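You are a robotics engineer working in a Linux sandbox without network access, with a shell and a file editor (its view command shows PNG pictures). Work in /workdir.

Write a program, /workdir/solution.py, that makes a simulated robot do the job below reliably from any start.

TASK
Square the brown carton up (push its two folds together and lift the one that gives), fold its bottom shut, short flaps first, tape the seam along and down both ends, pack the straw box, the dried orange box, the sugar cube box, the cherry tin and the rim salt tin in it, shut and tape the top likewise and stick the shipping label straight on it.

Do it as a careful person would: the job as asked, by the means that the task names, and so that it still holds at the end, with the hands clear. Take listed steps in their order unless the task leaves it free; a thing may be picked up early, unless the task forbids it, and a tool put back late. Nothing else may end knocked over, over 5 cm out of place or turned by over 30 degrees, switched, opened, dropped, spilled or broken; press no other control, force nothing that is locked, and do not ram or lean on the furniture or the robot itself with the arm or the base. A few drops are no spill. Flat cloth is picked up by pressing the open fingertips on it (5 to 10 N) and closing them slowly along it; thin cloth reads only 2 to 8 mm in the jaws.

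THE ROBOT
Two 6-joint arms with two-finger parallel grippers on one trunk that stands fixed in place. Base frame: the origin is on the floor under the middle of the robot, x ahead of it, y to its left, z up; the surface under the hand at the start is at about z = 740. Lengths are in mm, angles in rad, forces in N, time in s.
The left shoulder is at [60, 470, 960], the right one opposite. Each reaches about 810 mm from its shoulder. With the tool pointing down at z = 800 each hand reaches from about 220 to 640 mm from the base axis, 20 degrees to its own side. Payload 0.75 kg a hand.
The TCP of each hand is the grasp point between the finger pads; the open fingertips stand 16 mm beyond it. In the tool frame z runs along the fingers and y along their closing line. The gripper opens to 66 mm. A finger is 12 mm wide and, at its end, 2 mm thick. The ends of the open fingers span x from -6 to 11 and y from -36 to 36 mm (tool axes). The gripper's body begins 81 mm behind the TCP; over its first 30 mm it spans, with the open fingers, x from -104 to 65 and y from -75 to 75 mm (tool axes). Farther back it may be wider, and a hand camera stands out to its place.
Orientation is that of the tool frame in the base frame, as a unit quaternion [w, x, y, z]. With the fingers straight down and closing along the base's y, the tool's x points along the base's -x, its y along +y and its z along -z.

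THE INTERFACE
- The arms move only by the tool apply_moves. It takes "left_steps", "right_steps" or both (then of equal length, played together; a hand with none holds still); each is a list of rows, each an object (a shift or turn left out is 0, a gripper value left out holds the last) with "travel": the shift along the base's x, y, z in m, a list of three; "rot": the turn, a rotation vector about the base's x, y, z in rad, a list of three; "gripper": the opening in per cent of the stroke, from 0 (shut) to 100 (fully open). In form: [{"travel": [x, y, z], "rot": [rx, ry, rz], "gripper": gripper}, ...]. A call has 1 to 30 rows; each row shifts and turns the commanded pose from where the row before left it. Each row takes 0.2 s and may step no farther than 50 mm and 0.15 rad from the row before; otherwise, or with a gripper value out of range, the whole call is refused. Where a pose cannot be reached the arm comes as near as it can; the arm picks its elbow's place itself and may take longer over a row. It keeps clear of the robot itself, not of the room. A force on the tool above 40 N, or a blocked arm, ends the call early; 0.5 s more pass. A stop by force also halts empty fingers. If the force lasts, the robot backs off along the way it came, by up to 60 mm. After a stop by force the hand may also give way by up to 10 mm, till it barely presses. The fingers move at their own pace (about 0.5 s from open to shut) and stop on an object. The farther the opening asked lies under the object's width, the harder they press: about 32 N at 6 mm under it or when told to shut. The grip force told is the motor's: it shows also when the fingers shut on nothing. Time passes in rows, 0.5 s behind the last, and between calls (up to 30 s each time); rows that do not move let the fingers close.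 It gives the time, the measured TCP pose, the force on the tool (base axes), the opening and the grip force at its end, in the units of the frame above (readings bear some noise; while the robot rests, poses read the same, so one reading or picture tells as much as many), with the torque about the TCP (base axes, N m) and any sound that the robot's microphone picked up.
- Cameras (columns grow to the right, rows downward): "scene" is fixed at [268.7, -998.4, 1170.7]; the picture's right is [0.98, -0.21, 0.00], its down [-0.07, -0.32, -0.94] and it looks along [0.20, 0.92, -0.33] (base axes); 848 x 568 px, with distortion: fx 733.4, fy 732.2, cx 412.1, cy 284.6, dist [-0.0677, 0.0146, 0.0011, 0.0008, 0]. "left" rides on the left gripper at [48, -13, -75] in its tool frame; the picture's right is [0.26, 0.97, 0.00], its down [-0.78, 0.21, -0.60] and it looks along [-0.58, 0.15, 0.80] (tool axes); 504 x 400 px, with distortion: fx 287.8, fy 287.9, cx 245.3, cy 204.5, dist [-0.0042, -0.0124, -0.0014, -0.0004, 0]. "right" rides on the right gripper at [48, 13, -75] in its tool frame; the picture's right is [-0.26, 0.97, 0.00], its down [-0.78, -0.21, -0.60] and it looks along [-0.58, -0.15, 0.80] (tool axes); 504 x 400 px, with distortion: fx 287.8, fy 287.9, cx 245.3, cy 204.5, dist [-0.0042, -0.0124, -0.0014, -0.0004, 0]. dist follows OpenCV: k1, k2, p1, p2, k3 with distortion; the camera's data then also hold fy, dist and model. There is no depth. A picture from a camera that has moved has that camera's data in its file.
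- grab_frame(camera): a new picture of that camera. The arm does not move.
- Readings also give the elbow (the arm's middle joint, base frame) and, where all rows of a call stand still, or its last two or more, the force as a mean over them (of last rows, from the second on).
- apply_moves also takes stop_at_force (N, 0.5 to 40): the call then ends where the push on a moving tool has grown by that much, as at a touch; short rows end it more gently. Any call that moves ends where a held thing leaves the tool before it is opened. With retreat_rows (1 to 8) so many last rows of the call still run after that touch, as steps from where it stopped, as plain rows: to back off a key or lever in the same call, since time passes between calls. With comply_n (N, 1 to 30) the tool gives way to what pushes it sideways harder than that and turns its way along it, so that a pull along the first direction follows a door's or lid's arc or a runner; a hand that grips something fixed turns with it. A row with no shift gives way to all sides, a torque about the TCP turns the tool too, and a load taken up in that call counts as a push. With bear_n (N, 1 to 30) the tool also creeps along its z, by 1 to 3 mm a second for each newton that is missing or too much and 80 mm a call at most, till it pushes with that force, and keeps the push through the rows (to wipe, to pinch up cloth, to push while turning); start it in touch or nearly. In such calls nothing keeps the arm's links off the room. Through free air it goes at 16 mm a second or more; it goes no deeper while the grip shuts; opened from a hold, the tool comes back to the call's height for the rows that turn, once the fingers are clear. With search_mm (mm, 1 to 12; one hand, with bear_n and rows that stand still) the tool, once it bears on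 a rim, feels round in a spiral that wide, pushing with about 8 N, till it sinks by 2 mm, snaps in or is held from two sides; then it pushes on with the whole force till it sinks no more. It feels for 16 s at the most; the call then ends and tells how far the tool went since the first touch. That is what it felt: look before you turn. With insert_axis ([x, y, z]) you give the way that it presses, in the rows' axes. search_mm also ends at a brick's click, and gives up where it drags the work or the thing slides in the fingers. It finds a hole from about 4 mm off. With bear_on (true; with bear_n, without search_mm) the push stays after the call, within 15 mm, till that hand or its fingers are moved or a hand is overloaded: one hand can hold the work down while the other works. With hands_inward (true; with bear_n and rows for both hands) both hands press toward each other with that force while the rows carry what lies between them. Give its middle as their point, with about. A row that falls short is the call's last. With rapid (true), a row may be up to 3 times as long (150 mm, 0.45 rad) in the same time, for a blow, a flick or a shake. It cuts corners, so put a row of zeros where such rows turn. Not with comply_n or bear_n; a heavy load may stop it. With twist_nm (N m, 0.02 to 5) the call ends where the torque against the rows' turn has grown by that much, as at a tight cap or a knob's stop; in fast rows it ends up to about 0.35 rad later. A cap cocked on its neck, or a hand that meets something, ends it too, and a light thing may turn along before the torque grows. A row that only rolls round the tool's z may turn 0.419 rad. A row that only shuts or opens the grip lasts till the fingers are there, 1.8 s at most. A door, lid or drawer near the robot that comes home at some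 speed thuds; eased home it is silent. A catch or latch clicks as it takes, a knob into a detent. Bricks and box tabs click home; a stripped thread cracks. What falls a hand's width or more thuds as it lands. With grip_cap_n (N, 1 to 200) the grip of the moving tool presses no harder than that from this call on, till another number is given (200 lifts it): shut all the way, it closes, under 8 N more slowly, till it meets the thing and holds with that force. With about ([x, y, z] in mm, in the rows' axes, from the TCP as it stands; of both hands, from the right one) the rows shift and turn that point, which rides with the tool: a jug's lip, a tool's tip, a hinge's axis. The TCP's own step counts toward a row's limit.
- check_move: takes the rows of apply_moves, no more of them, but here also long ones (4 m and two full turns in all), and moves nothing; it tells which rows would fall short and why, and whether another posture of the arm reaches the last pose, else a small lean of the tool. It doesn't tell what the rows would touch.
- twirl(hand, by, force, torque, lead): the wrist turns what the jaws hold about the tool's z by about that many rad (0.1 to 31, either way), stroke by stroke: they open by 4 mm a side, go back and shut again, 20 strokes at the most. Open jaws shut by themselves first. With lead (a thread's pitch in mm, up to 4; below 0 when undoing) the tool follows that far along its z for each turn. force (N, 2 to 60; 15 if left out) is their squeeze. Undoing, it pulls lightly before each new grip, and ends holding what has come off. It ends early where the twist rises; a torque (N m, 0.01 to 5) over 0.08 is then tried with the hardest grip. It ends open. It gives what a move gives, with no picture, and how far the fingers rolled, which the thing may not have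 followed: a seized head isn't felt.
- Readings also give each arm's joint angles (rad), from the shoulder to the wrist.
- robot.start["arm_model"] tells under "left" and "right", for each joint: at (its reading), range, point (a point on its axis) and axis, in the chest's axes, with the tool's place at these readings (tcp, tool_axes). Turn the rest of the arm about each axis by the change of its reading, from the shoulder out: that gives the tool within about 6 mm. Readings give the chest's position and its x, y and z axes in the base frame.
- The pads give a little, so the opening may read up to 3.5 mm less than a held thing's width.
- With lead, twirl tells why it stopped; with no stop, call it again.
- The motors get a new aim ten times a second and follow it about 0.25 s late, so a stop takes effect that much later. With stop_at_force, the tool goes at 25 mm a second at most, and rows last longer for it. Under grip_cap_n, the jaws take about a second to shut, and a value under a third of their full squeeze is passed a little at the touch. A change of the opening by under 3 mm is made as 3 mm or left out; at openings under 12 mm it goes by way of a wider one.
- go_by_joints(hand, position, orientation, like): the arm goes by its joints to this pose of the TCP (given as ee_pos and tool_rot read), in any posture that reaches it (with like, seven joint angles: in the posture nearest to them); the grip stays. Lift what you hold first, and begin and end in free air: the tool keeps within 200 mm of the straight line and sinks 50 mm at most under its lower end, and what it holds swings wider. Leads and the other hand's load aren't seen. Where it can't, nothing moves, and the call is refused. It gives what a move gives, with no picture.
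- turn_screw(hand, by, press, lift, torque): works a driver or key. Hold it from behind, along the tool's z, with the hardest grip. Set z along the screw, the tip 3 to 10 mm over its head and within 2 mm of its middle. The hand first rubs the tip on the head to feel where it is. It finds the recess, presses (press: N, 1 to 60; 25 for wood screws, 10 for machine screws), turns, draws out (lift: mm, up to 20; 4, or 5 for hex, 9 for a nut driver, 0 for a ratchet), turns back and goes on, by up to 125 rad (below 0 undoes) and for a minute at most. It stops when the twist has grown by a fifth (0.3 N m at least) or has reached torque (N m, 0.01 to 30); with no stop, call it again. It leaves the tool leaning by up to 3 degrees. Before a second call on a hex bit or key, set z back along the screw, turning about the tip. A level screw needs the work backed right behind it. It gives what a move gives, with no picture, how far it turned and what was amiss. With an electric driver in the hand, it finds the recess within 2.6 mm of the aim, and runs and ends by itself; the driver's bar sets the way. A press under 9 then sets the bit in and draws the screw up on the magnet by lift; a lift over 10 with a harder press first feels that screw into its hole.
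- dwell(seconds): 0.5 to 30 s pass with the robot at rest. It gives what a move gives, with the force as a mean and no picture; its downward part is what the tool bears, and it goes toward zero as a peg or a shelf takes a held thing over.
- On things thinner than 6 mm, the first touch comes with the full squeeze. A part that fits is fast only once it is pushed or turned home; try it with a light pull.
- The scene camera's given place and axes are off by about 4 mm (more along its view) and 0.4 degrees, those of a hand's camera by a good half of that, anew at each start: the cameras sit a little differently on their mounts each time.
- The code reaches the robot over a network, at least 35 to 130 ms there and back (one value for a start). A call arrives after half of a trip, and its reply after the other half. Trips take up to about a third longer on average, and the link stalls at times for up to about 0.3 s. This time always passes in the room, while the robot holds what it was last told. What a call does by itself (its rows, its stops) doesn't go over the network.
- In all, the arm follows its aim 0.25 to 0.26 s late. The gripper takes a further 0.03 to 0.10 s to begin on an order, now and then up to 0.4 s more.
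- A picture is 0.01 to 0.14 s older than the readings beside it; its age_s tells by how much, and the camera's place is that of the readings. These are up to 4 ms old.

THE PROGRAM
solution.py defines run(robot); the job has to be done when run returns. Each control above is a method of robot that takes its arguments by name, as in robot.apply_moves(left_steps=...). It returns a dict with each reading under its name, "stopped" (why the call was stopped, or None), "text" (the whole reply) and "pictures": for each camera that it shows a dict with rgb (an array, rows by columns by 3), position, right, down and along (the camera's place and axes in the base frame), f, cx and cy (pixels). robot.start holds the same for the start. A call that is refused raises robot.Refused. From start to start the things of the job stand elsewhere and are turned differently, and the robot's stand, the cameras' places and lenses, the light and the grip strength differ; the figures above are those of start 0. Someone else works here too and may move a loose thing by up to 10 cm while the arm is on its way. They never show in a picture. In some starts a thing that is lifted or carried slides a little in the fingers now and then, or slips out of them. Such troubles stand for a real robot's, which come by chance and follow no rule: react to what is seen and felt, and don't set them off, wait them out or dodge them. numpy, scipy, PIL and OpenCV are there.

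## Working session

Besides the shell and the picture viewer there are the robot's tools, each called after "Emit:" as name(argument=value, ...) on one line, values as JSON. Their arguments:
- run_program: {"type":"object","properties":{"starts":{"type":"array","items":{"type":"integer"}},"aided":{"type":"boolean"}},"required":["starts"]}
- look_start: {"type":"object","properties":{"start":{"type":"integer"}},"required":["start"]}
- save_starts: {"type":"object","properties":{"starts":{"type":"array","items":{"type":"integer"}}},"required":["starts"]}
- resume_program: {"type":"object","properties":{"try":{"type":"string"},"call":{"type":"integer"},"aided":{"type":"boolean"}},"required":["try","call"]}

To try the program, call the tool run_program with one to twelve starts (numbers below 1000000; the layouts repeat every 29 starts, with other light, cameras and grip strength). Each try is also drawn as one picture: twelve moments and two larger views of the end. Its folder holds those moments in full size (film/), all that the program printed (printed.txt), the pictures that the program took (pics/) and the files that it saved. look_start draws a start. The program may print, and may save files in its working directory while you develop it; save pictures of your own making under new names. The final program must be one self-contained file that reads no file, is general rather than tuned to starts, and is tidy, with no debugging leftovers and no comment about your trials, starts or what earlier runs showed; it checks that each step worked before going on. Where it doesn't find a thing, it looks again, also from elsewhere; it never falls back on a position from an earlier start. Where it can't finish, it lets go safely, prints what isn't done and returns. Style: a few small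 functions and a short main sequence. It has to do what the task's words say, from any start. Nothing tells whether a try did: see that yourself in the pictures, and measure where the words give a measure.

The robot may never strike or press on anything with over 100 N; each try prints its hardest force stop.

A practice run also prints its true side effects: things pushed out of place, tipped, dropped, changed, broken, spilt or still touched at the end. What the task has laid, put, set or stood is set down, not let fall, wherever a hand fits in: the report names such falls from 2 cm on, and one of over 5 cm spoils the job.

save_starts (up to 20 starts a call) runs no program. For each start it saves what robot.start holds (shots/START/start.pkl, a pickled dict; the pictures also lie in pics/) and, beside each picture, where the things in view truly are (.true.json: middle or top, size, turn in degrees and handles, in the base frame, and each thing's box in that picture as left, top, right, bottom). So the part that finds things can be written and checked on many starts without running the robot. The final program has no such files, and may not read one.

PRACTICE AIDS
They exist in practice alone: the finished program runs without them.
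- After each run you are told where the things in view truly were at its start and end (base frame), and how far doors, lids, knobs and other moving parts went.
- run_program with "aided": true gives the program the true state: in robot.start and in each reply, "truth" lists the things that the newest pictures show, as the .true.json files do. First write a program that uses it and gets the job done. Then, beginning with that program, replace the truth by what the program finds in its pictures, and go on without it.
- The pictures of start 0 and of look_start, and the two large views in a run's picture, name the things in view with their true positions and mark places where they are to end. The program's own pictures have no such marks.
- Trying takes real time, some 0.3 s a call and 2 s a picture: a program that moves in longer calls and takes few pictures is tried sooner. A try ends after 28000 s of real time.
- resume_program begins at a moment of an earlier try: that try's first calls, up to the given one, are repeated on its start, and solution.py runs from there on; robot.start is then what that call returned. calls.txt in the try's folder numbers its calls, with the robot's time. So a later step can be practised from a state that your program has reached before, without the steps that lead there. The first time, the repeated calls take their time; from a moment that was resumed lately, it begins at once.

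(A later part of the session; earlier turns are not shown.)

```bash
cd /workdir && cat job.py
```

```text
from steps import *


# ---------------------------------------------------------------- sharing out the table

class Bench:
    """The things on the table, and the places where the carton has its short flaps folded, is taped and is packed."""

    def __init__(self, rig):
        self.flat, views = persist(3, lambda attempt: survey(rig), lambda: park(rig, *rig.arms))
        self.items, self.gun, self.label = all_items(), tape_gun(), shipping_label(self.flat)
        views += [look_at(rig, arm, *at) for arm, at in ((rig.left, (450, 380)), (rig.right, (500, -430)))]
        for thing in (*self.items, self.gun, self.label):
            if not thing.find(views[-2:]):
                thing.find(views)
            seek(rig, thing); rig.item(thing, 'seen')
        self.gun_home = self.gun.pose
        self.plan(rig)

    def plan(self, rig):
        corners = [apply(self.flat, block(0 * Z, (274, 410, 0)))] + [apply(item.pose, item.parts[0]) for item in self.items]
        self.sure = cv2.convexHull(np.vstack(corners)[:, :2].astype(np.float32))
        self.packed, self.carton = [], None
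        x = np.clip(410, self.flat[0, 3] - 60, self.flat[0, 3] + 40)
        self.short = max(((x, y, 3) for y in (-30, -10, 10)), key=lambda place: min(
            20, self.off_gun(place), self.hand_room(at_ends, stood(standing(*place, ON_FLAPS)))))
        self.plan_taping(rig.right)

        def bother(place):
            landing = end_over_end(standing(*self.taping, ON_FLAPS), standing(*place, ON_BOTTOM))[-1]
            return (-min(15, self.hand_room(at_sides, landing), 100 * ease(rig.right, [at_sides(landing)[1]])),
                    sum(self.hinders(rig.left, item, item.pose, place) for item in self.items))

        self.packing = min(((x + more, 470 - np.sqrt(reach ** 2 - (x + more - 60) ** 2), heading)
                            for reach in (565, 540) for more in (0, -20, 20, 40) for heading in (85, 75, 100)), key=bother)

    def off_gun(self, place):
        return clearance(apply(standing(*place, 30), lattice((-124, -89, 0), (124, 89, 0), 15)), self.gun.solids())

    def hand_room(self, hands, carton):
        """How far the right hand stays from the gun while it takes hold of the carton or lets it go."""
        return clearance(np.vstack([hand_at(hands(carton, gap)[1], STROKE) for gap in (0, 25)]), self.gun.solids())

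    def plan_taping(self, arm):
        """The hand has to get to the gun beside the carton, with it to both ends of the seam, and then to the empty carton."""
        hand = np.vstack([hand_at(tool, 46) for tool in tipping(arm, self.gun.pose)])

        def merit(place):
            carton = standing(*place, ON_FLAPS)
            strokes = [[taping(carton, gun_grip(pitch), *stage) for stage in ((-END, 9, 15), (0, -12, 32), (END + 12, -12, 55))]
                       for pitch in (41, 51)]
            return min(0.25, self.off_gun(place) / 80, clearance(hand, [upright_solid(carton)]) / 150,
                       *(ease(arm, stroke) for stroke in strokes),
                       1 if self.packed else self.hand_room(at_sides, end_over_end(carton, carton)[0]) / 120)

        self.taping = max(product(self.short[0] - vec(0, 20, 35), range(-70, 21, 10), (60, 63, 66, 69)), key=merit); print('taping', self.taping, merit(self.taping))

    def solids(self, item, carton, gone=()):
        """The table, and all else that a hand has to keep clear of while it takes this item."""
        others = [thing for thing in (*self.items, self.gun) if thing not in (item, *gone, *self.packed)]
        return [(pose((500, 0, TABLE - 56)), (900, 2000, 100)), PLATFORM, carton,
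                *(solid for thing in others for solid in thing.solids())]

    def passage(self, packing):
        """The room that the carton takes on its way."""
        stops = [standing(*place, 0) for place in (self.short, self.taping, packing, self.short)]
        passage = [upright_solid(between(a, b, t)) for a, b in zip(stops, stops[1:]) for t in (0, 0.33, 0.67)]
        return passage + [(self.flat @ pose(Y * 230), (50, 50, 100))] * (self.carton is None)

    def hinders(self, arm, item, at, packing):
        """True if an item there is in the carton's way, or cannot be packed from there."""
        solids = self.solids(item, upright_solid(standing(*packing, 0)), self.items[:self.items.index(item)])
        return clearance(item.rim(at), self.passage(packing)) < 8 or best_grip(arm, item, at, packing_grips(item), solids)[0] < 0.08


def packing_grips(item):
    return [pose(axes=turn(Z, yaw)) @ item_grip(item, item.slot[2]) for yaw in yaws(item)]


def any_grips(item):
    """Grips from the plainest to the farthest reaching: askew or tilted, as far as the open fingers still clear the item."""
    def breadth(askew, tilt):
        return item.size[1] + 0.45 * abs(askew) + 0.5 * abs(tilt)

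    end = item.size[0] / 2 - 18
    places = [(0, 0)] + [(along, askew) for askew in (0, 14, -14, 28, -28) for along in (end, -end) if not item.round]
    kinds = sorted(((*place, tilt) for place in places for tilt in (0, 18, -18)), key=lambda kind: breadth(*kind[1:]))
    return [pose(X * along, turn(Z, yaw + askew)) @ item_grip(item, pitch, tilt)
            for along, askew, tilt in kinds if breadth(askew, tilt) < STROKE + 2
            for pitch in (0, 20, -20, 35, -35, 50, -50) for yaw in yaws(item)]


def best_grip(arm, item, at, grips, solids, ample=0.18):
    """The first grip that leaves ample room, or else the roomiest, and that room: below 0 there is none."""
    best = -2, None
    for grip in grips:
        way = lifting(arm, at @ grip)
        room = ease(arm, way)
        if room > best[0]:
            best = max(best, (min(room, clearance(swept(arm, item, way), solids) / 40), grip), key=lambda option: option[0])
        if best[0] > ample:
            break
    return best


def free_spot(arm, bench, item, grip, obstacle):
    """Where the table is sure to be, the item is no longer in the way, and the hand can set it down."""
    solids = bench.solids(item, (obstacle[0], np.add(obstacle[1], (20, 20, 0))))
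    spots = sorted(((x, y) for x in range(240, 660, 20) for y in range(100, 600, 20)
                    if cv2.pointPolygonTest(bench.sure, (x, y), True) > item.size[1] / 4),
                   key=lambda spot: np.hypot(spot[0] - bench.flat[0, 3], spot[1] - 300))
    for margin in (25, 12):
        for at in (on_table(*spot, heading) for spot in spots for heading in range(0, 360, 30)):
            if (clearance(item.rim(at), solids[1:]) > margin and best_grip(arm, item, at, [grip], solids)[0] > 0.1
                    and not bench.hinders(arm, item, at, bench.packing)):
                return at
    raise Failed(f"there is no room for the {item.name}")


# ---------------------------------------------------------------- moving the items

def withdraw(rig, *arms):
    """Let go, lift the hands straight off and park them."""
    for arm in arms:
        rig.resync(arm)
        with suppress(Failed):
            rig.grip(arm, min(STROKE, rig.width(arm) + 14), grip_cap_n=200)
            rig.go(arm, *(higher(arm, arm.goal, max(0, 1010 - arm.goal[2, 3]) * share) for share in (0.3, 1)))
    park(rig, *arms)


def pick_up(rig, arm, item, choose):
    """Take the item with the grip that choose() finds for the place where it lies. Returns that grip."""
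    for _ in range(4):
        grip, expected = choose(), item.pose
        way = lifting(arm, item.pose @ grip)
        above(rig, {arm: way[-1]}, 0, {arm: STROKE})
        rig.go(arm, easiest(arm, [[way[0] @ pose(X * by)] for by in (30, 15, 0)], 0.05)[0], speed=180)
        found = item.find([rig.look(arm)], item.tumbled); rig.item(item, 'seen')
        if found and np.all(np.less(gap(expected, item.pose), (12, 0.2))):
            break
        rig.go(arm, way[-1], speed=180)
        seek(rig, item, not found)
        if np.all(np.less(gap(expected, item.pose), (6, 0.1))):
            above(rig, {arm: way[-1]}, 0, {arm: STROKE})
            break
    else:
        raise Failed(f"the {item.name} is not seen clearly")
    way = lifting(arm, item.pose @ grip)
    rig.go(arm, way[0], way[1], grip=STROKE if grip[1, 1] ** 2 < 0.95 and not item.round else opening(item))
    rig.settle(arm)
    rig.go(arm, way[2], speed=60)
    rig.settle(arm, within=2.5)
    rig.grip(arm, 0, grip_cap_n=12); rig.item(item, 'gripped', arm, grip)
    if not holds(rig, arm, item):
        raise Failed(f"the fingers missed the {item.name}")
    rig.go(arm, shifted(way[2], Z * 10), speed=50)
    rig.go(arm, *way[3:], grip_cap_n=200); rig.item(item, 'lifted', arm, grip)
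    if not holds(rig, arm, item):
        raise Failed(f"the {item.name} slipped from the fingers")
    return grip


def holds(rig, arm, item):
    return abs(rig.width(arm) - item.size[1] - 2) < 9


def set_down(rig, arm, item, way):
    """Follow the way to its end, or till the item meets the ground a little sooner, let go there and come back."""
    above(rig, {arm: way[0]}, 0)
    rig.go(arm, way[1])
    rig.settle(arm, within=2)
    rig.go(arm, *way[2:-1], speed=90)
    rig.settle(arm); rig.item(item, 'over', arm)
    with suppress(Failed):
        rig.go(arm, way[-1], speed=50); rig.item(item, 'down', arm)
    rig.grip(arm, rig.width(arm) + 14)
    rig.go(arm, *way[-2::-1]); rig.item(item, 'left', arm)


def carry(rig, arm, item, choose, way_for):
    """Pick the item up and set it down by the way that suits its grip. If that fails, it goes back where it was."""
    grip = pick_up(rig, arm, item, choose)
    try:
        set_down(rig, arm, item, way_for(grip))
    except Failed:
        if holds(rig, arm, item):
            rig.go(arm, higher(arm, arm.goal, max(0, 990 - arm.goal[2, 3])))
            set_down(rig, arm, item, lowering(arm, item.pose @ grip))
        raise


def lowering(arm, tool):
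    way = lifting(arm, shifted(tool, Z))
    return [way[-1], *way[:3]]


def move_item(rig, bench, arm, item, obstacle, spot):
    def choose():
        room, grip = best_grip(arm, item, item.pose, any_grips(item), bench.solids(item, obstacle))
        if room < 0.02:
            raise Failed(f"the {item.name} is out of reach")
        return grip

    def way_for(grip):
        targets.append(spot(grip))
        return lowering(arm, targets[0] @ grip)

    targets = []
    carry(rig, arm, item, choose, way_for)
    item.pose, item.floor = targets[0], targets[0][2, 3] - TABLE
    seek(rig, item)


def recover_item(rig, item):
    withdraw(rig, *rig.arms)
    seek(rig, item, True); rig.item(item, 'seen'); print(item.size)


def clear_away(rig, bench, item, obstacle):
    """Move an item that hinders. What the left hand cannot reach, the right one passes it by way of the flat carton."""
    left, right = rig.arms

    def on_carton(grip):
        return max((on_table(bench.flat[0, 3], 0, heading, 11) for heading in range(0, 360, 30)), key=lambda at: min(
            ease(right, lifting(right, at @ grip)), best_grip(left, item, at, any_grips(item), [])[0]))

    if bench.carton is None and item.pose[1, 3] < 60:
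        if best_grip(left, item, item.pose, any_grips(item), bench.solids(item, obstacle))[0] < 0.08:
            move_item(rig, bench, right, item, obstacle, on_carton)
            park(rig, right)
    move_item(rig, bench, left, item, obstacle, lambda grip: free_spot(left, bench, item, grip, obstacle))


def pack(rig, bench, item):
    arm, walls = rig.left, upright_solid(bench.carton)

    def choose():
        for _ in range(3):
            room, grip = best_grip(arm, item, item.pose, packing_grips(item), bench.solids(item, walls), 0.4)
            if room > 0.03:
                return grip
            clear_away(rig, bench, item, walls)
        raise Failed(f"the {item.name} cannot be taken from where it lies")

    carry(rig, arm, item, choose, lambda grip: stowing(arm, bench.carton, item))


# ---------------------------------------------------------------- the job

def retry(rig, step, tries=3):
    return persist(tries, step, lambda: withdraw(rig, *rig.arms))


def make_room(rig, bench):
    def clear(item):
        if bench.hinders(rig.left, item, item.pose, bench.packing):
            clear_away(rig, bench, item, (bench.flat, (274, 410, 20)))
            if clearance(item.rim(item.pose), bench.passage(bench.packing)) < 0:
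                raise Failed(f"the {item.name} is still in the way")

    for item in bench.items:
        persist(5, lambda attempt: clear(item), lambda: recover_item(rig, item))
    park(rig, *rig.arms); rig.mark('cleared')


def erect(rig, bench):
    def find(*squares):
        bench.carton, square, _ = locate(rig, bench.carton, squares=squares); rig.where(bench.carton, square)
        return square

    def square(attempt):
        angle = find(2, 40, 65, 92)
        for _ in range(3):
            if angle < 80:
                bench.carton = open_further(rig, bench.carton, angle if angle > 12 else 2, attempt, bench.gun)
                angle = find(42, 65, 2) if angle < 20 else find(92, 65, 40)
        if angle < 80:
            raise Failed("the carton did not stay square")

    def stand(attempt):
        if attempt:
            square(attempt)
        if clearance(hand_at(at_ends(bench.carton, 22)[1], STROKE), bench.label.solids()) < 25:
            nudge(rig, bench.carton, 70)
            bench.carton = bench.carton @ pose(X * 70)
            find(92)
        goal = standing(*bench.short, ON_FLAPS)
        stand_up(rig, bench.carton, goal)
        bench.carton = locate(rig, goal)[0]; rig.where(bench.carton)

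    bench.carton = bench.flat @ pose(Y * (LENGTH + WIDTH) / 2) @ lying(2)
    retry(rig, square, 8); rig.mark('square')
    retry(rig, stand); rig.mark('stood')


def bring(rig, bench, place, upper):
    """Find the standing carton and slide it to this place. Returns the state of its upper flaps."""
    goal = standing(*place, bench.carton[2, 3] - TABLE)
    for _ in range(4):
        bench.carton, square, upper = locate(rig, bench.carton, upper); rig.where(bench.carton, square, upper)
        if np.all(np.less(gap(bench.carton, goal), (15, 0.1))) or any(upper[::2]):
            return upper
        swivel(rig, bench.carton, goal)
        bench.carton = goal
    raise Failed("the carton could not be slid into place")


def return_gun(rig, gun, home):
    """Lay the gun down at its home. If it has slipped from the hand elsewhere, take it up again for that."""
    def astray():
        seek(rig, gun); rig.item(gun, 'seen')
        return np.any(np.greater(gap(gun.pose, home), (28, 0.42)))

    if not has_gun(rig):
        withdraw(rig, rig.right)
        if not astray():
            return
        take_gun(rig, gun)
    put_gun_back(rig, home)
    gun.pose = home
    if astray():
        raise Failed("the tape gun is not back in its place")


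def tape(rig, bench, rips):
    """Tape the seam that the left hand holds shut. The gun goes back to its place whatever comes of it."""
    def fetch(attempt):
        take_gun(rig, bench.gun)
        grip = gun_in_hand(rig); print('in hand', rig.dbg); rig.mem['grip'] = grip; rig.mark('gun')
        return grip

    def put_back():
        persist(4, lambda attempt: return_gun(rig, bench.gun, bench.gun_home), lambda: rig.resync(rig.right))

    seek(rig, bench.gun); rig.item(bench.gun, 'seen')
    distance, angle = gap(bench.gun.pose, bench.gun_home)
    bench.gun_home = between(bench.gun.pose, bench.gun_home, 1 / max(1, distance / 25, angle / 0.3))
    try:
        tape_seam(rig, bench.carton, persist(3, fetch, put_back), rips)
    finally:
        put_back()


def close_end(rig, bench):
    def short_flaps(attempt):
        bring(rig, bench, bench.short, OPEN)
        fold_short_flaps(rig, bench.carton); rig.mark('short')
        if not all(bring(rig, bench, bench.taping, SHORT_SHUT)[1::2]):
            raise Failed("a short flap did not stay folded")

    def seam(attempt):
        if np.any(np.less(rips, ENOUGH_RIPS)):
            flaps = bring(rig, bench, bench.taping, FLAP_STATES[-2]) if attempt else SHORT_SHUT
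            fold_long_flaps(rig, bench.carton, flaps); rig.mark('long')
            check_shut([rig.right])
            tape(rig, bench, rips)
            lift(rig, rig.left, 100)
        check_shut(rig.arms)

    def check_shut(arms):
        bench.carton, square, flaps = locate(rig, bench.carton, SHUT, arms); rig.where(bench.carton, square, flaps)
        if flaps != SHUT:
            raise Failed("a long flap did not stay shut")

    rips = [0, 0, 0]
    bench.plan_taping(rig.right)
    retry(rig, short_flaps); rig.mark('swivelled')
    retry(rig, seam); rig.mark('taped')


def turn_upright(rig, bench):
    def turn_over(attempt):
        if attempt:
            bench.carton = locate(rig, bench.carton, SHUT)[0]
        goal = standing(*bench.packing, ON_BOTTOM)
        roll_over(rig, at_sides, end_over_end(bench.carton, goal), Y); rig.mark('flipped')
        bench.carton = locate(rig, goal)[0]

    retry(rig, turn_over)
    retry(rig, lambda attempt: bring(rig, bench, bench.packing, OPEN))
    park(rig, rig.right); rig.mark('upright')


def fill(rig, bench):
    def stow(item, attempt):
        if attempt:
            bring(rig, bench, bench.packing, OPEN)
            park(rig, rig.right)
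            if shows_inside(rig, bench.carton, item):
                return
            seek(rig, item, True); rig.item(item, 'seen'); print(item.size)
        pack(rig, bench, item)
        if not shows_inside(rig, bench.carton, item):
            raise Failed(f"the {item.name} is not in the carton")

    for item in bench.items:
        retry(rig, lambda attempt: stow(item, attempt), 5)
        bench.packed.append(item)
    rig.mark('filled')


def stick_label(rig, bench):
    left, right = rig.arms
    closed = bench.carton, (LENGTH + 2 * BOARD, WIDTH + 2 * BOARD, 2 * ON_BOTTOM)

    def merit(askew, pitch, along):
        spot = label_spot(bench.carton, along)
        taking, leaving = peeling(right, bench.label.pose, askew, pitch), laying(right, spot, label_grip(askew, STEEP))
        hand = np.vstack([hand_at(tool, 28) for tool in taking])
        return min(0.22, ease(right, taking), ease(right, leaving), ease(left, [dabbing(spot, -44)]),
                   clearance(apply(leaving[-4], HAND_BODY), [closed]) / 50,
                   clearance(hand, bench.gun.solids()) / 90, (clearance(hand, [PLATFORM]) + 6) / 50)

    def take(attempt):
        seek(rig, bench.label); rig.item(bench.label, 'seen')
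        choices = product((-15, -30, -8, -22, 0, -45), (20, 30), (25, 10, 45))
        askew, pitch, along = max((choice for choice in choices if choice[:2] not in tried), key=lambda choice: merit(*choice)); print('askew', askew, pitch, along, merit(askew, pitch, along))
        tried.append((askew, pitch))
        peel_label(rig, peeling(right, bench.label.pose, askew, pitch))
        grip = label_grip(askew, STEEP)
        hover = laying(right, label_spot(bench.carton, along), grip)[0]
        above(rig, {right: hover}, 100)
        rig.go(right, hover); rig.lab('hover')
        return along, inverse(label_at(rig, right.tool @ inverse(grip), PINCH, DROOP)) @ right.tool

    tried = []
    park(rig, left)
    along, grip = retry(rig, take)
    lay_label(rig, label_spot(bench.carton, along), grip)
    spot = label_spot(locate(rig, bench.carton, SHUT)[0], along)
    shift, askew = gap(label_at(rig, spot, 0 * Z, 0), spot); print('label off by', shift, np.degrees(askew)); rig.lab('end'); rig.angles()
    if askew > 0.14:
        raise Failed("the shipping label lies askew")


JOB = [("clearing the carton's way", make_room),
       ("squaring the carton up", erect),
       ("shutting and taping the bottom", close_end),
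       ("turning the carton upright", turn_upright),
       ("packing the five things", fill),
       ("shutting and taping the top", close_end),
       ("sticking the label on", stick_label)]


def run(robot):
    rig, to_do = Rig(robot), list(JOB)
    try:
        bench = Bench(rig); rig.mem['bench'] = bench; rig.mark('bench')
        while to_do:
            to_do[0][1](rig, bench)
            to_do.pop(0)
        print("The carton is packed, taped and labelled.")
    except Failed as trouble:
        print(f"Stopped, as {trouble}. Not done: {'; '.join(name for name, _ in to_do)}."); rig.snap()
    with suppress(Failed):
        withdraw(rig, *rig.arms)
```

```bash
cd /workdir && cat core.py
```

```text
import cv2
import numpy as np
from scipy.ndimage import map_coordinates
from scipy.optimize import least_squares
from scipy.spatial.transform import Rotation

X, Y, Z = np.eye(3)
TABLE = 740.0


class Failed(Exception):
    """A step that could not be done."""


def persist(tries, step, recover):
    """Do a step; each time that it fails, recover and begin it again."""
    for attempt in range(tries - 1):
        try:
            return step(attempt)
        except Failed as trouble:
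            print(f"Trying again, as {trouble}.")
            recover()
    return step(tries - 1)


# ---------------------------------------------------------------- geometry

def vec(*values):
    return np.array(values, float)


def unit(v):
    return np.asarray(v, float) / np.linalg.norm(v)


def rot(vector):
    return cv2.Rodrigues(np.asarray(vector, float))[0]


def turn(axis, degrees):
    return rot(unit(axis) * np.radians(degrees))


def rotvec(matrix):
    return Rotation.from_matrix(matrix).as_rotvec()


def cos(degrees):
    return np.cos(np.radians(degrees))


def sin(degrees):
    return np.sin(np.radians(degrees))


def level(degrees):
    return vec(cos(degrees), sin(degrees), 0)


def bearing(v):
    return np.degrees(np.arctan2(v[1], v[0]))


def pose(position=(0, 0, 0), axes=np.eye(3)):
    m = np.eye(4)
    m[:3, :3], m[:3, 3] = axes, position
    return m


def inverse(m):
    return pose(-m[:3, :3].T @ m[:3, 3], m[:3, :3].T)


def apply(m, points):
    return np.asarray(points, float) @ m[:3, :3].T + m[:3, 3]


def shifted(m, by):
    return pose(m[:3, 3] + by, m[:3, :3])


def axes_from(z, x=None, y=None):
    """Axes with the given z and with x (or y) as near as may be to the one given."""
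    z = unit(z)
    y = unit(np.cross(z, x)) if x is not None else unit(y - z * (z @ y))
    return np.column_stack([np.cross(y, z), y, z])


def between(a, b, t):
    return pose(a[:3, 3] + (b[:3, 3] - a[:3, 3]) * t, rot(rotvec(b[:3, :3] @ a[:3, :3].T) * t) @ a[:3, :3])


def gap(a, b):
    """Distance (mm) and angle (rad) between two poses."""
    return np.linalg.norm(a[:3, 3] - b[:3, 3]), np.linalg.norm(rotvec(b[:3, :3] @ a[:3, :3].T))


# ---------------------------------------------------------------- the arms

UPPER_ARM, FOREARM, HAND, CRANK = 305.94, 300.0, 199.7, 0.1974
LOW = vec(-3.054, -1.815, 0.035, -3.054, -1.833, -3.054)
HIGH = vec(3.054, 1.27, 3.107, 3.054, 2.199, 3.054)      # the shoulder needs less margin, as it is aimed above its sag
SOFTNESS = vec(0.33, 0.33, 0.25, 0.7, 0.4, 3.0)     # of the joints, in degrees per N m
STROKE = 66.0


class Arm:
    """Kinematics of one arm, the errors of its readings and what it was last told."""

    def __init__(self, name, side):
        self.name, self.side = name, side
        self.shoulder = vec(60, 470 * side, 960)
        self.camera = pose((48, -13 * side, -75), axes_from((-0.577, 0.154 * side, 0.802), x=(0.257 * side, 0.966, 0)))
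        self.offset = np.zeros(6)       # true joint angles less the read ones
        self.mount = np.zeros(6)        # the camera's true place on the hand less the given one
        self.tip = np.zeros(3)          # the fingers' true place on the hand less the given one
        self.bias = np.zeros(6)         # learned part of how far the joints trail everywhere
        self.trim = np.zeros(6)         # and in the present posture
        self.slack = np.zeros(6)        # which way each joint last moved, -1 to 1
        self.load = np.zeros(6)         # the force that the tool is to exert, and the moment about its TCP
        self.adrift = False             # whether its command is known only roughly
        self.read = self.q = self.aim = None

    def chain(self, q):
        """Tool pose, and a point on and the direction of each joint's axis."""
        base = rot(-self.side * q[0] * Z)
        elbow = self.shoulder + base @ rot(Y * (q[1] + CRANK)) @ Z * UPPER_ARM
        fore = base @ rot(Y * (q[1] + q[2]))
        wrist = elbow + fore[:, 2] * FOREARM
        rolled = fore @ rot(-self.side * q[3] * Z)
        tool = rolled @ rot(Y * q[4]) @ rot(-self.side * q[5] * Z)
        points = np.array([self.shoulder, self.shoulder, elbow, wrist, wrist, wrist])
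        axes = np.array([-self.side * Z, base[:, 1], base[:, 1],
                         -self.side * fore[:, 2], rolled[:, 1], -self.side * tool[:, 2]])
        return pose(wrist + tool[:, 2] * HAND, tool), points, axes

    def nominal(self, q):
        return self.chain(q)[0]

    def forward(self, q):
        return self.nominal(q) @ pose(self.tip)

    def solutions(self, tool, margin=0.08):
        """The elbow-up joint angles that give this tool pose, within the joints' ranges."""
        w = apply(tool, -self.tip - Z * HAND) - self.shoulder
        d = np.linalg.norm(w)
        if not 120 < d < UPPER_ARM + FOREARM - 3:
            return []
        heading, slope = np.arctan2(w[1], w[0]), np.arctan2(np.hypot(w[0], w[1]), w[2])
        upper = slope - np.arccos((UPPER_ARM ** 2 + d * d - FOREARM ** 2) / (2 * UPPER_ARM * d)) - CRANK
        fore = slope + np.arccos((FOREARM ** 2 + d * d - UPPER_ARM ** 2) / (2 * FOREARM * d))
        m = (rot(heading * Z) @ rot(fore * Y)).T @ tool[:3, :3]
        found = []
        for s in (1, -1):
            q = vec(-self.side * heading, upper, fore - upper, -self.side * np.arctan2(s * m[1, 2], s * m[0, 2]),
                    s * np.arccos(np.clip(m[2, 2], -1, 1)), -self.side * np.arctan2(s * m[2, 1], -s * m[2, 0]))
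            if (q - self.offset > LOW + margin).all() and (q - self.offset < HIGH - margin).all():
                found.append(q)
        return found

    def solve(self, tool, near=None):
        """The joint angles nearest to the given ones, or else those with the wrist bent the usual way."""
        found = self.solutions(tool)
        if not found:
            raise Failed(f"the {self.name} arm cannot reach {np.round(tool[:3, 3])}")
        return found[0] if near is None else min(found, key=lambda q: np.abs(q - near).sum())

    def weight_torques(self, q):
        """Torque (N m) of the arm's own weight about the shoulder and the elbow."""
        tool, (shoulder, _, elbow, wrist, _, _), axes = self.chain(q)
        ahead = np.cross(axes[1], Z) * 9.81e-3
        hand, fore = wrist + tool[:3, 2] * 75, (elbow + wrist) / 2
        return (ahead @ (0.56 * (elbow - shoulder) + 0.75 * (fore - shoulder) + hand - shoulder),
                ahead @ (0.75 * (fore - elbow) + hand - elbow))

    def true_joints(self, read):
        return read + self.offset + vec(0, np.radians(0.025) * (self.weight_torques(read)[0] - 6), 0, 0, 0, 0)

    def aim_for(self, q, slack):
        """The pose to command so that, after sag, friction and load, the joints truly stand at q."""
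        shoulder, elbow = self.weight_torques(q)
        tool, points, axes = self.chain(q)
        wrist = axes @ np.cross(Z, tool[:3, 2])
        sag = vec(0, -0.18 * shoulder, -0.08 * elbow, -0.55 * wrist[3], -0.35 * wrist[4], 0)
        friction = vec(0.2, 0.44 + 0.08 * abs(shoulder), 0.45, 0.17, 0.21, 0.24)
        strain = SOFTNESS * (np.c_[np.cross(axes, tool[:3, 3] - points), axes] @ self.load) / 1000
        lead = np.radians(sag + friction * slack + strain) + self.bias + self.trim
        return self.nominal(2 * q - self.true_joints(q) + lead)

    @property
    def goal(self):
        """Where the tool is meant to be."""
        return self.forward(self.q)

    @property
    def tool(self):
        """Where the tool truly is."""
        return self.forward(self.true_joints(self.read))


class Rig:
    """Both arms and the cameras, in true coordinates."""

    def __init__(self, robot):
        self.robot = robot
        self.left, self.right = self.arms = Arm("left", 1), Arm("right", -1)
        self.tones, self.heard = {}, ""
        self.take(robot.start)
        for arm in self.arms:
            self.jump(arm, parked(arm))

    def take(self, reply):
        if "left_ee_pos" in reply:
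            self.reply = reply
            for arm in self.arms:
                arm.read = np.delete(reply[arm.name + "_joint angles"], 2).astype(float)
        return reply

    def call(self, control, **arguments):
        reply = getattr(self.robot, control)(**arguments)
        self.heard += "".join(line for line in reply["text"].splitlines() if line.startswith("heard"))
        return self.take(reply)

    def drive(self, arms, control, **arguments):
        """A call that moves these arms, and has to run to its end. A stop resets the commands of both."""
        try:
            reply = self.call(control, **arguments)
            trouble = reply["stopped"] or "out of reach" in reply["text"] and "out of reach"
            arms = self.arms if reply["stopped"] else arms
        except self.robot.Refused as refusal:
            trouble = refusal
        if trouble:
            for arm in arms:
                self.resync(arm)
            raise Failed(f"a move was cut short ({trouble})")

    def jump(self, arm, q):
        """Go far by the robot's own planner, which also makes its command known."""
        arm.q, arm.slack, arm.trim = q, np.sign(q - arm.read), np.zeros(6)
        arm.aim, arm.adrift = arm.aim_for(q, arm.slack), False
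        self.drive([arm], "go_by_joints", hand=arm.name, position=arm.aim[:3, 3].tolist(), like=np.insert(q, 2, 0).tolist(),
                   orientation=np.roll(Rotation.from_matrix(arm.aim[:3, :3]).as_quat(), 1).tolist())

    def resync(self, arm):
        arm.q, arm.slack, arm.trim, arm.load = arm.true_joints(arm.read), np.zeros(6), np.zeros(6), np.zeros(6)
        arm.aim, arm.adrift = arm.aim_for(arm.q, arm.slack), True

    def width(self, arm):
        return self.reply[arm.name + "_grip_width"]

    def force(self, arm):
        return np.array(self.reply[arm.name + "_force"], float)

    def look(self, arm=None):
        """A new picture from a hand's camera, or from the scene's."""
        name = arm.name if arm else "scene"
        view = View(self.call("grab_frame", camera=name)["pictures"][name], arm)
        self.tones.setdefault(name, view.balance(self.tones.get(name)))
        return view

    def play(self, tracks, grips=None, loads=None, **options):
        """Run through lists of joint angles, one row each, easing into the loads."""
        count = max(len(track) for track in tracks.values())
        for first in range(0, count, 30):
            steps = {}
            for arm, track in tracks.items():
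                rows = steps[arm.name + "_steps"] = []
                for i in range(first, min(first + 30, count)):
                    q = track[min(i, len(track) - 1)]
                    arm.slack = np.clip(arm.slack + (q - arm.q) / 0.004, -1, 1)
                    arm.trim = arm.trim * np.exp(-np.abs(q - arm.q) / 0.1)
                    if loads and arm in loads:
                        arm.load = arm.load + (np.pad(loads[arm], (0, 6 - len(loads[arm]))) - arm.load) / (count - i)
                    aim = arm.aim_for(q, arm.slack)
                    distance, angle = gap(arm.aim, aim)
                    aim = between(arm.aim, aim, min(1, 49.5 / max(distance, 1), 0.149 / max(angle, 0.01)))
                    rows.append({"travel": ((aim[:3, 3] - arm.aim[:3, 3]) / 1000).tolist(),
                                 "rot": rotvec(aim[:3, :3] @ arm.aim[:3, :3].T).tolist()})
                    if grips and arm in grips:
                        rows[-1]["gripper"] = float(np.clip(100 * grips[arm] / STROKE, 0, 100))
                    arm.q, arm.aim = q, aim
            self.drive(tracks, "apply_moves", **steps, **options)

    def move(self, ways, speed=120, grips=None, **options):
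        """Move the tools in straight lines through their lists of poses, in step with each other."""
        tracks = {arm: [arm.q] for arm in ways}
        for poses in zip(*ways.values()):
            starts = [arm.forward(tracks[arm][-1]) for arm in ways]
            longest = max(max(d, 330 * a) for d, a in map(gap, starts, poses))
            count = max(1, int(np.ceil(longest / (0.2 * speed))))
            for arm, start, end in zip(ways, starts, poses):
                for i in range(count):
                    tracks[arm].append(arm.solve(between(start, end, (i + 1) / count), tracks[arm][-1]))
        self.play({arm: track[1:] for arm, track in tracks.items()}, grips, **options)

    def go(self, arm, *poses, grip=None, **options):
        self.move({arm: poses}, grips=None if grip is None else {arm: grip}, **options)

    def swing(self, targets, grips=None, speed=190):
        """Move to the given joint angles through joint space."""
        tracks = {}
        for arm, q in targets.items():
            if arm.adrift or q[4] * arm.q[4] < 0.03:
                self.jump(arm, q)
            fine = [arm.forward(arm.q + (q - arm.q) * t) for t in np.linspace(0, 1, 13)]
            longest = 12 * max(max(d, 330 * a) for d, a in map(gap, fine, fine[1:]))
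            count = int(max(longest, 200 * np.abs(q - arm.q).max()) / (0.2 * speed)) + 1
            tracks[arm] = [arm.q + (q - arm.q) * (i + 1) / count for i in range(count)]
        self.play(tracks, grips)

    def grip(self, arm, width, **options):
        try:
            self.play({arm: [arm.q]}, {arm: width}, **options)
        except Failed:
            if abs(self.width(arm) - width) > 5:
                raise

    def bear(self, loads, rows=4):
        """Where the tools stand, come to exert these forces."""
        self.play({arm: [arm.q] * rows for arm in loads}, loads=loads)

    def settle(self, *arms, within=1.2):
        """In free air, take out what the joints still trail."""
        for _ in range(3):
            late = [arm for arm in arms if gap(arm.tool, arm.goal)[0] > within]
            if not late:
                return
            for arm in late:
                error = arm.q - arm.true_joints(arm.read)
                off = np.abs(error) > 0.0015
                arm.bias = arm.bias + 0.1 * error
                arm.trim = arm.trim + off * np.where(error * arm.slack > 0, 0.8, 0.4) * error
                arm.slack = np.where(off, np.sign(error), arm.slack)
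            self.play({arm: [arm.q] for arm in late})


# ---------------------------------------------------------------- pictures

CARD_WARMTH = 0.35      # log(red / blue) of the carton, above the table's


class View:
    """A picture, with the true place of the camera that took it."""

    def __init__(self, picture, arm=None):
        self.rgb, self.arm = picture["rgb"], arm
        self.matrix = np.array([[picture["f"], 0, picture["cx"]], [0, picture["fy"], picture["cy"]], [0, 0, 1]])
        self.dist = np.array(picture["dist"], float)
        self.pose = pose(picture["position"], axes_from(picture["along"], x=picture["right"]))
        if arm:
            self.read = arm.read
            self.on_hand = inverse(arm.nominal(arm.read)) @ self.pose
            self.place()
        smooth = cv2.GaussianBlur(self.rgb.astype(np.float32), (0, 0), 0.7) + 4
< truncated lines 355-394 >
...f, points, camera=None):
        camera = self.pose if camera is None else camera
        c = (np.asarray(points, float) - camera[:3, 3]) @ camera[:3, :3]
        depth = np.maximum(c[..., 2], 5)
        x, y = c[..., 0] / depth, c[..., 1] / depth
        k1, k2, p1, p2, k3 = self.dist
        r2 = np.minimum(x * x + y * y, 1.6)
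        scale = 1 + r2 * (k1 + r2 * (k2 + r2 * k3))
        u = x * scale + 2 * p1 * x * y + p2 * (r2 + 2 * x * x)
        v = y * scale + p1 * (r2 + 2 * y * y) + 2 * p2 * x * y
        return np.stack([u, v], -1) * self.matrix[[0, 1], [0, 1]] + self.matrix[:2, 2]

    def sample(self, image, points, outside=0):
        uv = self.project(points)
        return map_coordinates(image, [uv[..., 1], uv[..., 0]], order=1, cval=outside)

    def on_level(self, pixels, z):
        flat = cv2.undistortPoints(np.asarray(pixels, float).reshape(-1, 1, 2), self.matrix, self.dist).reshape(-1, 2)
        rays = np.c_[flat, np.ones(len(flat))] @ self.pose[:3, :3].T
        return self.pose[:3, 3] + rays * ((z - self.pose[2, 3]) / rays[:, 2:])


# ---------------------------------------------------------------- fitting shapes to pictures

CUBE = np.array([[i, j, k] for i in (-0.5, 0.5) for j in (-0.5, 0.5) for k in (-0.5, 0.5)])


def block(centre, size, axes=np.eye(3)):
    return np.asarray(centre, float) + (CUBE * size) @ axes.T


def drum(centre, diameter, height):
    ring = np.linspace(0, 360, 32, endpoint=False)
    return centre + np.array([(cos(a) * diameter / 2, sin(a) * diameter / 2, z * height) for a in ring for z in (-0.5, 0.5)])


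def ramp(image, low, high):
    return np.clip((image - low) / (high - low), 0, 1)


def hulls(view, parts, camera=None):
    """The picture of convex parts: their corners' pixels, the order round each, and the mask of all."""
    pixels = view.project(parts, camera)
    rings = [cv2.convexHull(p.astype(np.float32), returnPoints=False)[:, 0] for p in pixels]
    mask = np.zeros(view.bright.shape, np.uint8)
    for p, ring in zip(pixels, rings):
        cv2.fillConvexPoly(mask, np.round(p[ring] * 8).astype(np.int32), 1, shift=3)
    return pixels, rings, cv2.morphologyEx(mask, cv2.MORPH_CLOSE, np.ones((5, 5), np.uint8))


def spots(parts, marks):
    """Points on edges, each given as part, corner, next corner and share of the way."""
    part, first, second = marks[:, :3].astype(int).T
    return parts[part, first] * (1 - marks[:, 3:]) + parts[part, second] * marks[:, 3:]


def outline(view, parts, camera=None, spacing=6):
    """Marks along the parts' common outline, with their pixels and outward normals."""
    pixels, rings, mask = hulls(view, parts, camera)
    marks, normals = [(0, 0, 0, 0)], [(0, 0)]
    for part, (p, ring) in enumerate(zip(pixels, rings)):
        for i, j in zip(ring, np.roll(ring, -1)):
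            edge = p[j] - p[i]
            length = np.linalg.norm(edge)
            if 0.5 * spacing < length < 2000:
                normal = vec(edge[1], -edge[0]) / length
                count = max(1, int(length / spacing))
                marks += [(part, i, j, (k + 0.5) / count) for k in range(count)]
                normals += [normal * np.sign(normal @ (p[i] - p.mean(0)))] * count
    marks, normals = np.array(marks, float)[1:], np.array(normals, float)[1:]
    at = view.project(spots(parts, marks), camera)
    beyond = at + 2 * normals
    keep = map_coordinates(mask, [beyond[:, 1], beyond[:, 0]], order=0, cval=1) == 0
    return marks[keep], at[keep], normals[keep]


def find_steps(inside, outside, at, normals, reach):
    """Along each normal, the pixel where 'inside' gives way to 'outside', and whether there is one."""
    along = np.arange(-reach - 3, reach + 3.1, 0.5)
    line = at[:, None] + normals[:, None] * along[None, :, None]
    ins, outs = (map_coordinates(image, [line[..., 1], line[..., 0]], order=1) for image in (inside, outside))
    ins, outs = (np.lib.stride_tricks.sliding_window_view(a, 13, axis=1) for a in (ins, outs))
    score = ins[..., :5].mean(2) * outs[..., 8:].mean(2)
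    best = np.argmax(score * (1 - 0.2 * np.abs(along[6:-6]) / reach), 1)
    rows = np.arange(len(at))
    share = ins[rows, best] / (ins[rows, best] + outs[rows, best] + 1e-3)
    return score[rows, best] > 0.5, at + normals * (along[best + 6] + (share.sum(1) - 6.5) / 2)[:, None]


def fit(pictures, build, start, sigma, reaches, spacing=6):
    """Adjust the numbers of a shape, build(numbers), until its outline lies on the pictures' edges.

    Each picture is a view, its images of inside and outside, and which of the parts they show.
    Returns the numbers and the share of the outline's visible marks that found their edge."""
    numbers = np.array(start, float)
    for reach in reaches:
        parts, matches, seen = build(numbers), [], 0
        for view, (inside, outside), which in pictures:
            marks, at, normals = outline(view, parts[which], spacing=spacing)
            if len(marks):
                found, edge = find_steps(inside, outside, at, normals, reach)
                matches.append((view, which, marks[found], edge[found], normals[found]))
                seen += (map_coordinates(inside + outside, [at[:, 1], at[:, 0]], order=0) > 0.5).sum()

        def misses(x):
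            shape = build(x)
            return np.concatenate([((view.project(spots(shape[which], marks)) - edge) * normals).sum(1)
                                   for view, which, marks, edge, normals in matches] + [(x - start) / sigma])

        numbers = least_squares(misses, numbers, loss="soft_l1", f_scale=max(0.5, reach / 8),
                                x_scale=sigma, max_nfev=14).x
    return numbers, (np.abs(misses(numbers)[:-len(numbers)]) < 1.5).sum() / max(seen, 25)


def agreement(view, inside, outside, parts):
    """The share of the parts' visible outline that lies on an edge of the picture; 1 if next to none is visible."""
    _, at, normals = outline(view, parts)
    found, edge = find_steps(inside, outside, at, normals, 3)
    seen = (map_coordinates(inside + outside, [at[:, 1], at[:, 0]], order=0) > 0.5).sum()
    return (found & (np.linalg.norm(edge - at, axis=1) < 2)).sum() / seen if seen > 30 else 1


def overlap(views, colours, parts):
    """How many more pixels of their own colour than of another these parts cover."""
    return sum((hulls(view, parts)[2] * np.subtract(*colours(view))).sum() for view in views)


def layers(views, colours, which=slice(None)):
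    return [(view, colours(view), which) for view in views]


def search(views, parts, colours, headings, allowed=None):
    """The score, and the x, y and heading, at which these parts cover the most of their colour with the least round them."""
    xs, ys, height = np.arange(80, 880, 4.0), np.arange(-740, 720, 4.0), parts[..., 2].mean()
    grid = np.stack([*np.meshgrid(xs, ys, indexing="ij"), np.full((len(xs), len(ys)), TABLE + height)], -1)
    inside, outside = np.sum([[view.sample(image, grid) for image in colours(view)] for view in views], 0)
    evidence = (inside / np.maximum(inside + outside, 1)).astype(np.float32)
    half, best = int(np.abs(parts[..., :2]).max() / 2.8) + 7, (-1, None)
    for heading in headings:
        mask = np.zeros((2 * half + 1,) * 2, np.uint8)
        for corners in parts @ turn(Z, heading).T:
            cv2.fillConvexPoly(mask, cv2.convexHull(np.round(corners[:, 1::-1] / 4 + half).astype(np.int32)), 1)
        rim = cv2.dilate(mask, cv2.getStructuringElement(cv2.MORPH_ELLIPSE, (13, 13))) - mask
        score = cv2.filter2D(evidence, -1, mask / mask.sum() - rim / rim.sum(), borderType=cv2.BORDER_CONSTANT)
        if allowed:
            score[~allowed(grid[..., :2])] = -1
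        i, j = np.unravel_index(score.argmax(), score.shape)
        if score[i, j] > best[0]:
            best = score[i, j], vec(xs[i], ys[j], heading)
    return best


# ---------------------------------------------------------------- the carton's shape

LENGTH, WIDTH, BOARD, FLAP = 240.0, 170.0, 3.6, 86.0
HINGE_HEIGHTS = 51.0, 47.0      # of the long and the short flaps, from the walls' middle


def carton_parts(square, bottom=(0, 0, 0, 0), top=(0, 0, 0, 0)):
    """Walls and flaps round the carton's middle: x along it, y across it, z to its top.

    square is the angle at the folds; the flaps' angles go front, right, back, left, and 90 is shut."""
    across = vec(-cos(square), sin(square), 0) * WIDTH / 2
    corners = [X * LENGTH / 2 - across, -X * LENGTH / 2 - across, -X * LENGTH / 2 + across, X * LENGTH / 2 + across]
    parts = []
    for i in range(4):
        first, second = corners[i], corners[(i + 1) % 4]
        span, along, height = np.linalg.norm(second - first), unit(second - first), HINGE_HEIGHTS[i % 2]
        inward = vec(along[1], -along[0], 0)
        middle = (first + second - inward * BOARD) / 2
        parts.append(block(middle, (span, BOARD, 2 * height), np.column_stack([along, inward, Z])))
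        for end, angle in ((-Z, bottom[i]), (Z, top[i])):
            out, face = end * cos(angle) + inward * sin(angle), inward * cos(angle) - end * sin(angle)
            parts.append(block(middle + end * height + out * FLAP / 2, (span - 4, BOARD, FLAP),
                               np.column_stack([along, face, out])))
    return np.array(parts)


def on_table(x, y, heading, z=0):
    return pose((x, y, TABLE + z), turn(Z, heading))


LYING = np.column_stack([Y, Z, X])      # the carton on its front wall, its top away from the robot
FLAT = apply(pose(Z * (BOARD + WIDTH / 2 * sin(2)), LYING), carton_parts(2))
FINGERTIPS = np.array([[(x, side * (STROKE / 2 + y), z)
                        for z, xs, ys in ((16, (-1.2, 8.6), (0, 1.5)), (-6, (-7, 12.9), (1, 11.7)))
                        for x in xs for y in ys] for side in (1, -1)])


# ---------------------------------------------------------------- finding the flat carton, and calibrating on it

def fit_fingers(arm, views):
    """Find the camera's place on the hand from where the open fingertips show."""
    for reach in (18, 8, 4, 3):
        matches = []
        for view in views:
            view.place()
            marks, at, normals = outline(view, FINGERTIPS, view.mounted, spacing=4)
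            light = ramp(view.bright / np.percentile(view.bright[:150], 70), 0.35, 0.8)
            found, edge = find_steps(1 - light, light, at, normals, reach)
            found &= spots(FINGERTIPS, marks)[:, 2] > -4
            matches.append((view, spots(FINGERTIPS, marks[found]), edge[found], normals[found]))

        def misses(x):
            return np.concatenate([((view.project(points, shifted(view.mounted, x - arm.mount[:3])) - edge) * normals)
                                   .sum(1) for view, points, edge, normals in matches] + [x / 2.5])

        arm.mount[:3] = least_squares(misses, arm.mount[:3], loss="soft_l1", f_scale=0.5).x


def fit_arms(arms, views, place):
    """Find the errors of the arms' readings, and the flat carton's place, from pictures of it."""
    spread = np.r_[np.radians([1, 0.7, 0.7, 2, 2, 2, 0.25, 0.25, 0.25]), 1.5, 1.5, 1.5]
    sigma, start = np.r_[100, 100, 20, spread, spread], np.r_[place, np.zeros(24)]
    numbers, images = start, [view.cardboard() for view in views]

    def adopt(x):
        for arm, errors in zip(arms, x[3:].reshape(2, -1)):
            arm.offset, arm.mount[3:], arm.tip = np.split(errors, (6, 9))
        for view in views:
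            view.place()
        return apply(on_table(*x[:3]), FLAT)

    for reach in (36, 24, 12, 6, 3, 3):
        parts, matches = adopt(numbers), []
        for view, (inside, outside) in zip(views, images):
            marks, at, normals = outline(view, parts, spacing=9)
            found, edge = find_steps(inside, outside, at, normals, reach)
            matches.append((view, marks[found], edge[found], normals[found]))

        def misses(x):
            shape = adopt(x)
            return np.concatenate([((view.project(spots(shape, marks)) - edge) * normals).sum(1)
                                   for view, marks, edge, normals in matches] + [2 * (x - start) / sigma])

        numbers = least_squares(misses, numbers, loss="soft_l1", f_scale=max(0.5, reach / 8),
                                x_scale=sigma, max_nfev=20).x
    parts = adopt(numbers)
    return numbers[:3], sorted(agreement(view, *image, parts) for view, image in zip(views, images))[2]


DOWN = turn(Y, 180)


def viewpoint(arm, eye, target, down):
    """The tool pose that puts the camera at eye, with target above the picture's middle."""
    axes = axes_from(np.subtract(target, eye), y=np.asarray(down, float)) @ turn(X, -10)
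    return pose(eye, axes) @ inverse(arm.camera)


def parked(arm):
    return arm.solve(pose((290, 440 * arm.side, 1100), turn(Z, -20 * arm.side) @ DOWN))


def park(rig, *arms):
    rig.swing({arm: parked(arm) for arm in arms}, {arm: STROKE for arm in arms})


def varied_postures(arm, target, count):
    """Joint angles that show the target to the arm's camera and differ as much as may be."""
    chance, found = np.random.default_rng(0), []
    for _ in range(1500):
        eye = chance.uniform((220, -60, 1040), (480, 430, 1260)) * (1, arm.side, 1)
        tool = viewpoint(arm, eye, target, turn(Z, chance.uniform(-180, 180)) @ X)
        if tool[2, 3] > 980 and tool[0, 3] < 500 and tool[2, 2] < -0.3:
            found += [q for q in arm.solutions(tool, 0.35) if q[4] > 0.35 and abs(q[3]) < 1.5 and abs(q[5]) < 2]
    found, chosen = np.array(found), [parked(arm)]
    for _ in range(count):
        apart = np.linalg.norm((found[:, None] - np.array(chosen)) * (3, 3, 2, 1, 1, 0.7), axis=2).min(1)
        chosen.append(found[apart.argmax()])
    return sorted(chosen[1:], key=lambda q: q[5])


def overview(rig, arm, across):
    tool = viewpoint(arm, (330, 170 * arm.side + across, 1230), (440, across, TABLE), X)
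    rig.swing({arm: arm.solve(tool)})
    view = rig.look(arm)
    park(rig, arm)
    return view


def survey(rig):
    """Find the flat carton and calibrate both arms on it. Returns its pose, and the pictures."""
    views = []
    for across in (0, 150, -150):
        views += [overview(rig, arm, across) for arm in rig.arms]
        score, place = search(views, FLAT, View.cardboard, range(-45, 46, 3))
        if score > 0.5:
            break
    else:
        raise Failed("the flat carton was not found")
    for arm in rig.arms:
        for q in varied_postures(arm, vec(*place[:2], TABLE), 8):
            rig.swing({arm: q})
            views.append(rig.look(arm))
        park(rig, arm)
        fit_fingers(arm, [view for view in views if view.arm is arm])
    views.append(overview(rig, rig.left, across))
    place, agreed = fit_arms(rig.arms, views, place)
    for arm in rig.arms:
        arm.q = arm.true_joints(arm.q)
    print('survey agreement', round(agreed, 2))
    if agreed < 0.55:
        raise Failed("the pictures of the flat carton do not agree")
    return on_table(*place), views
```

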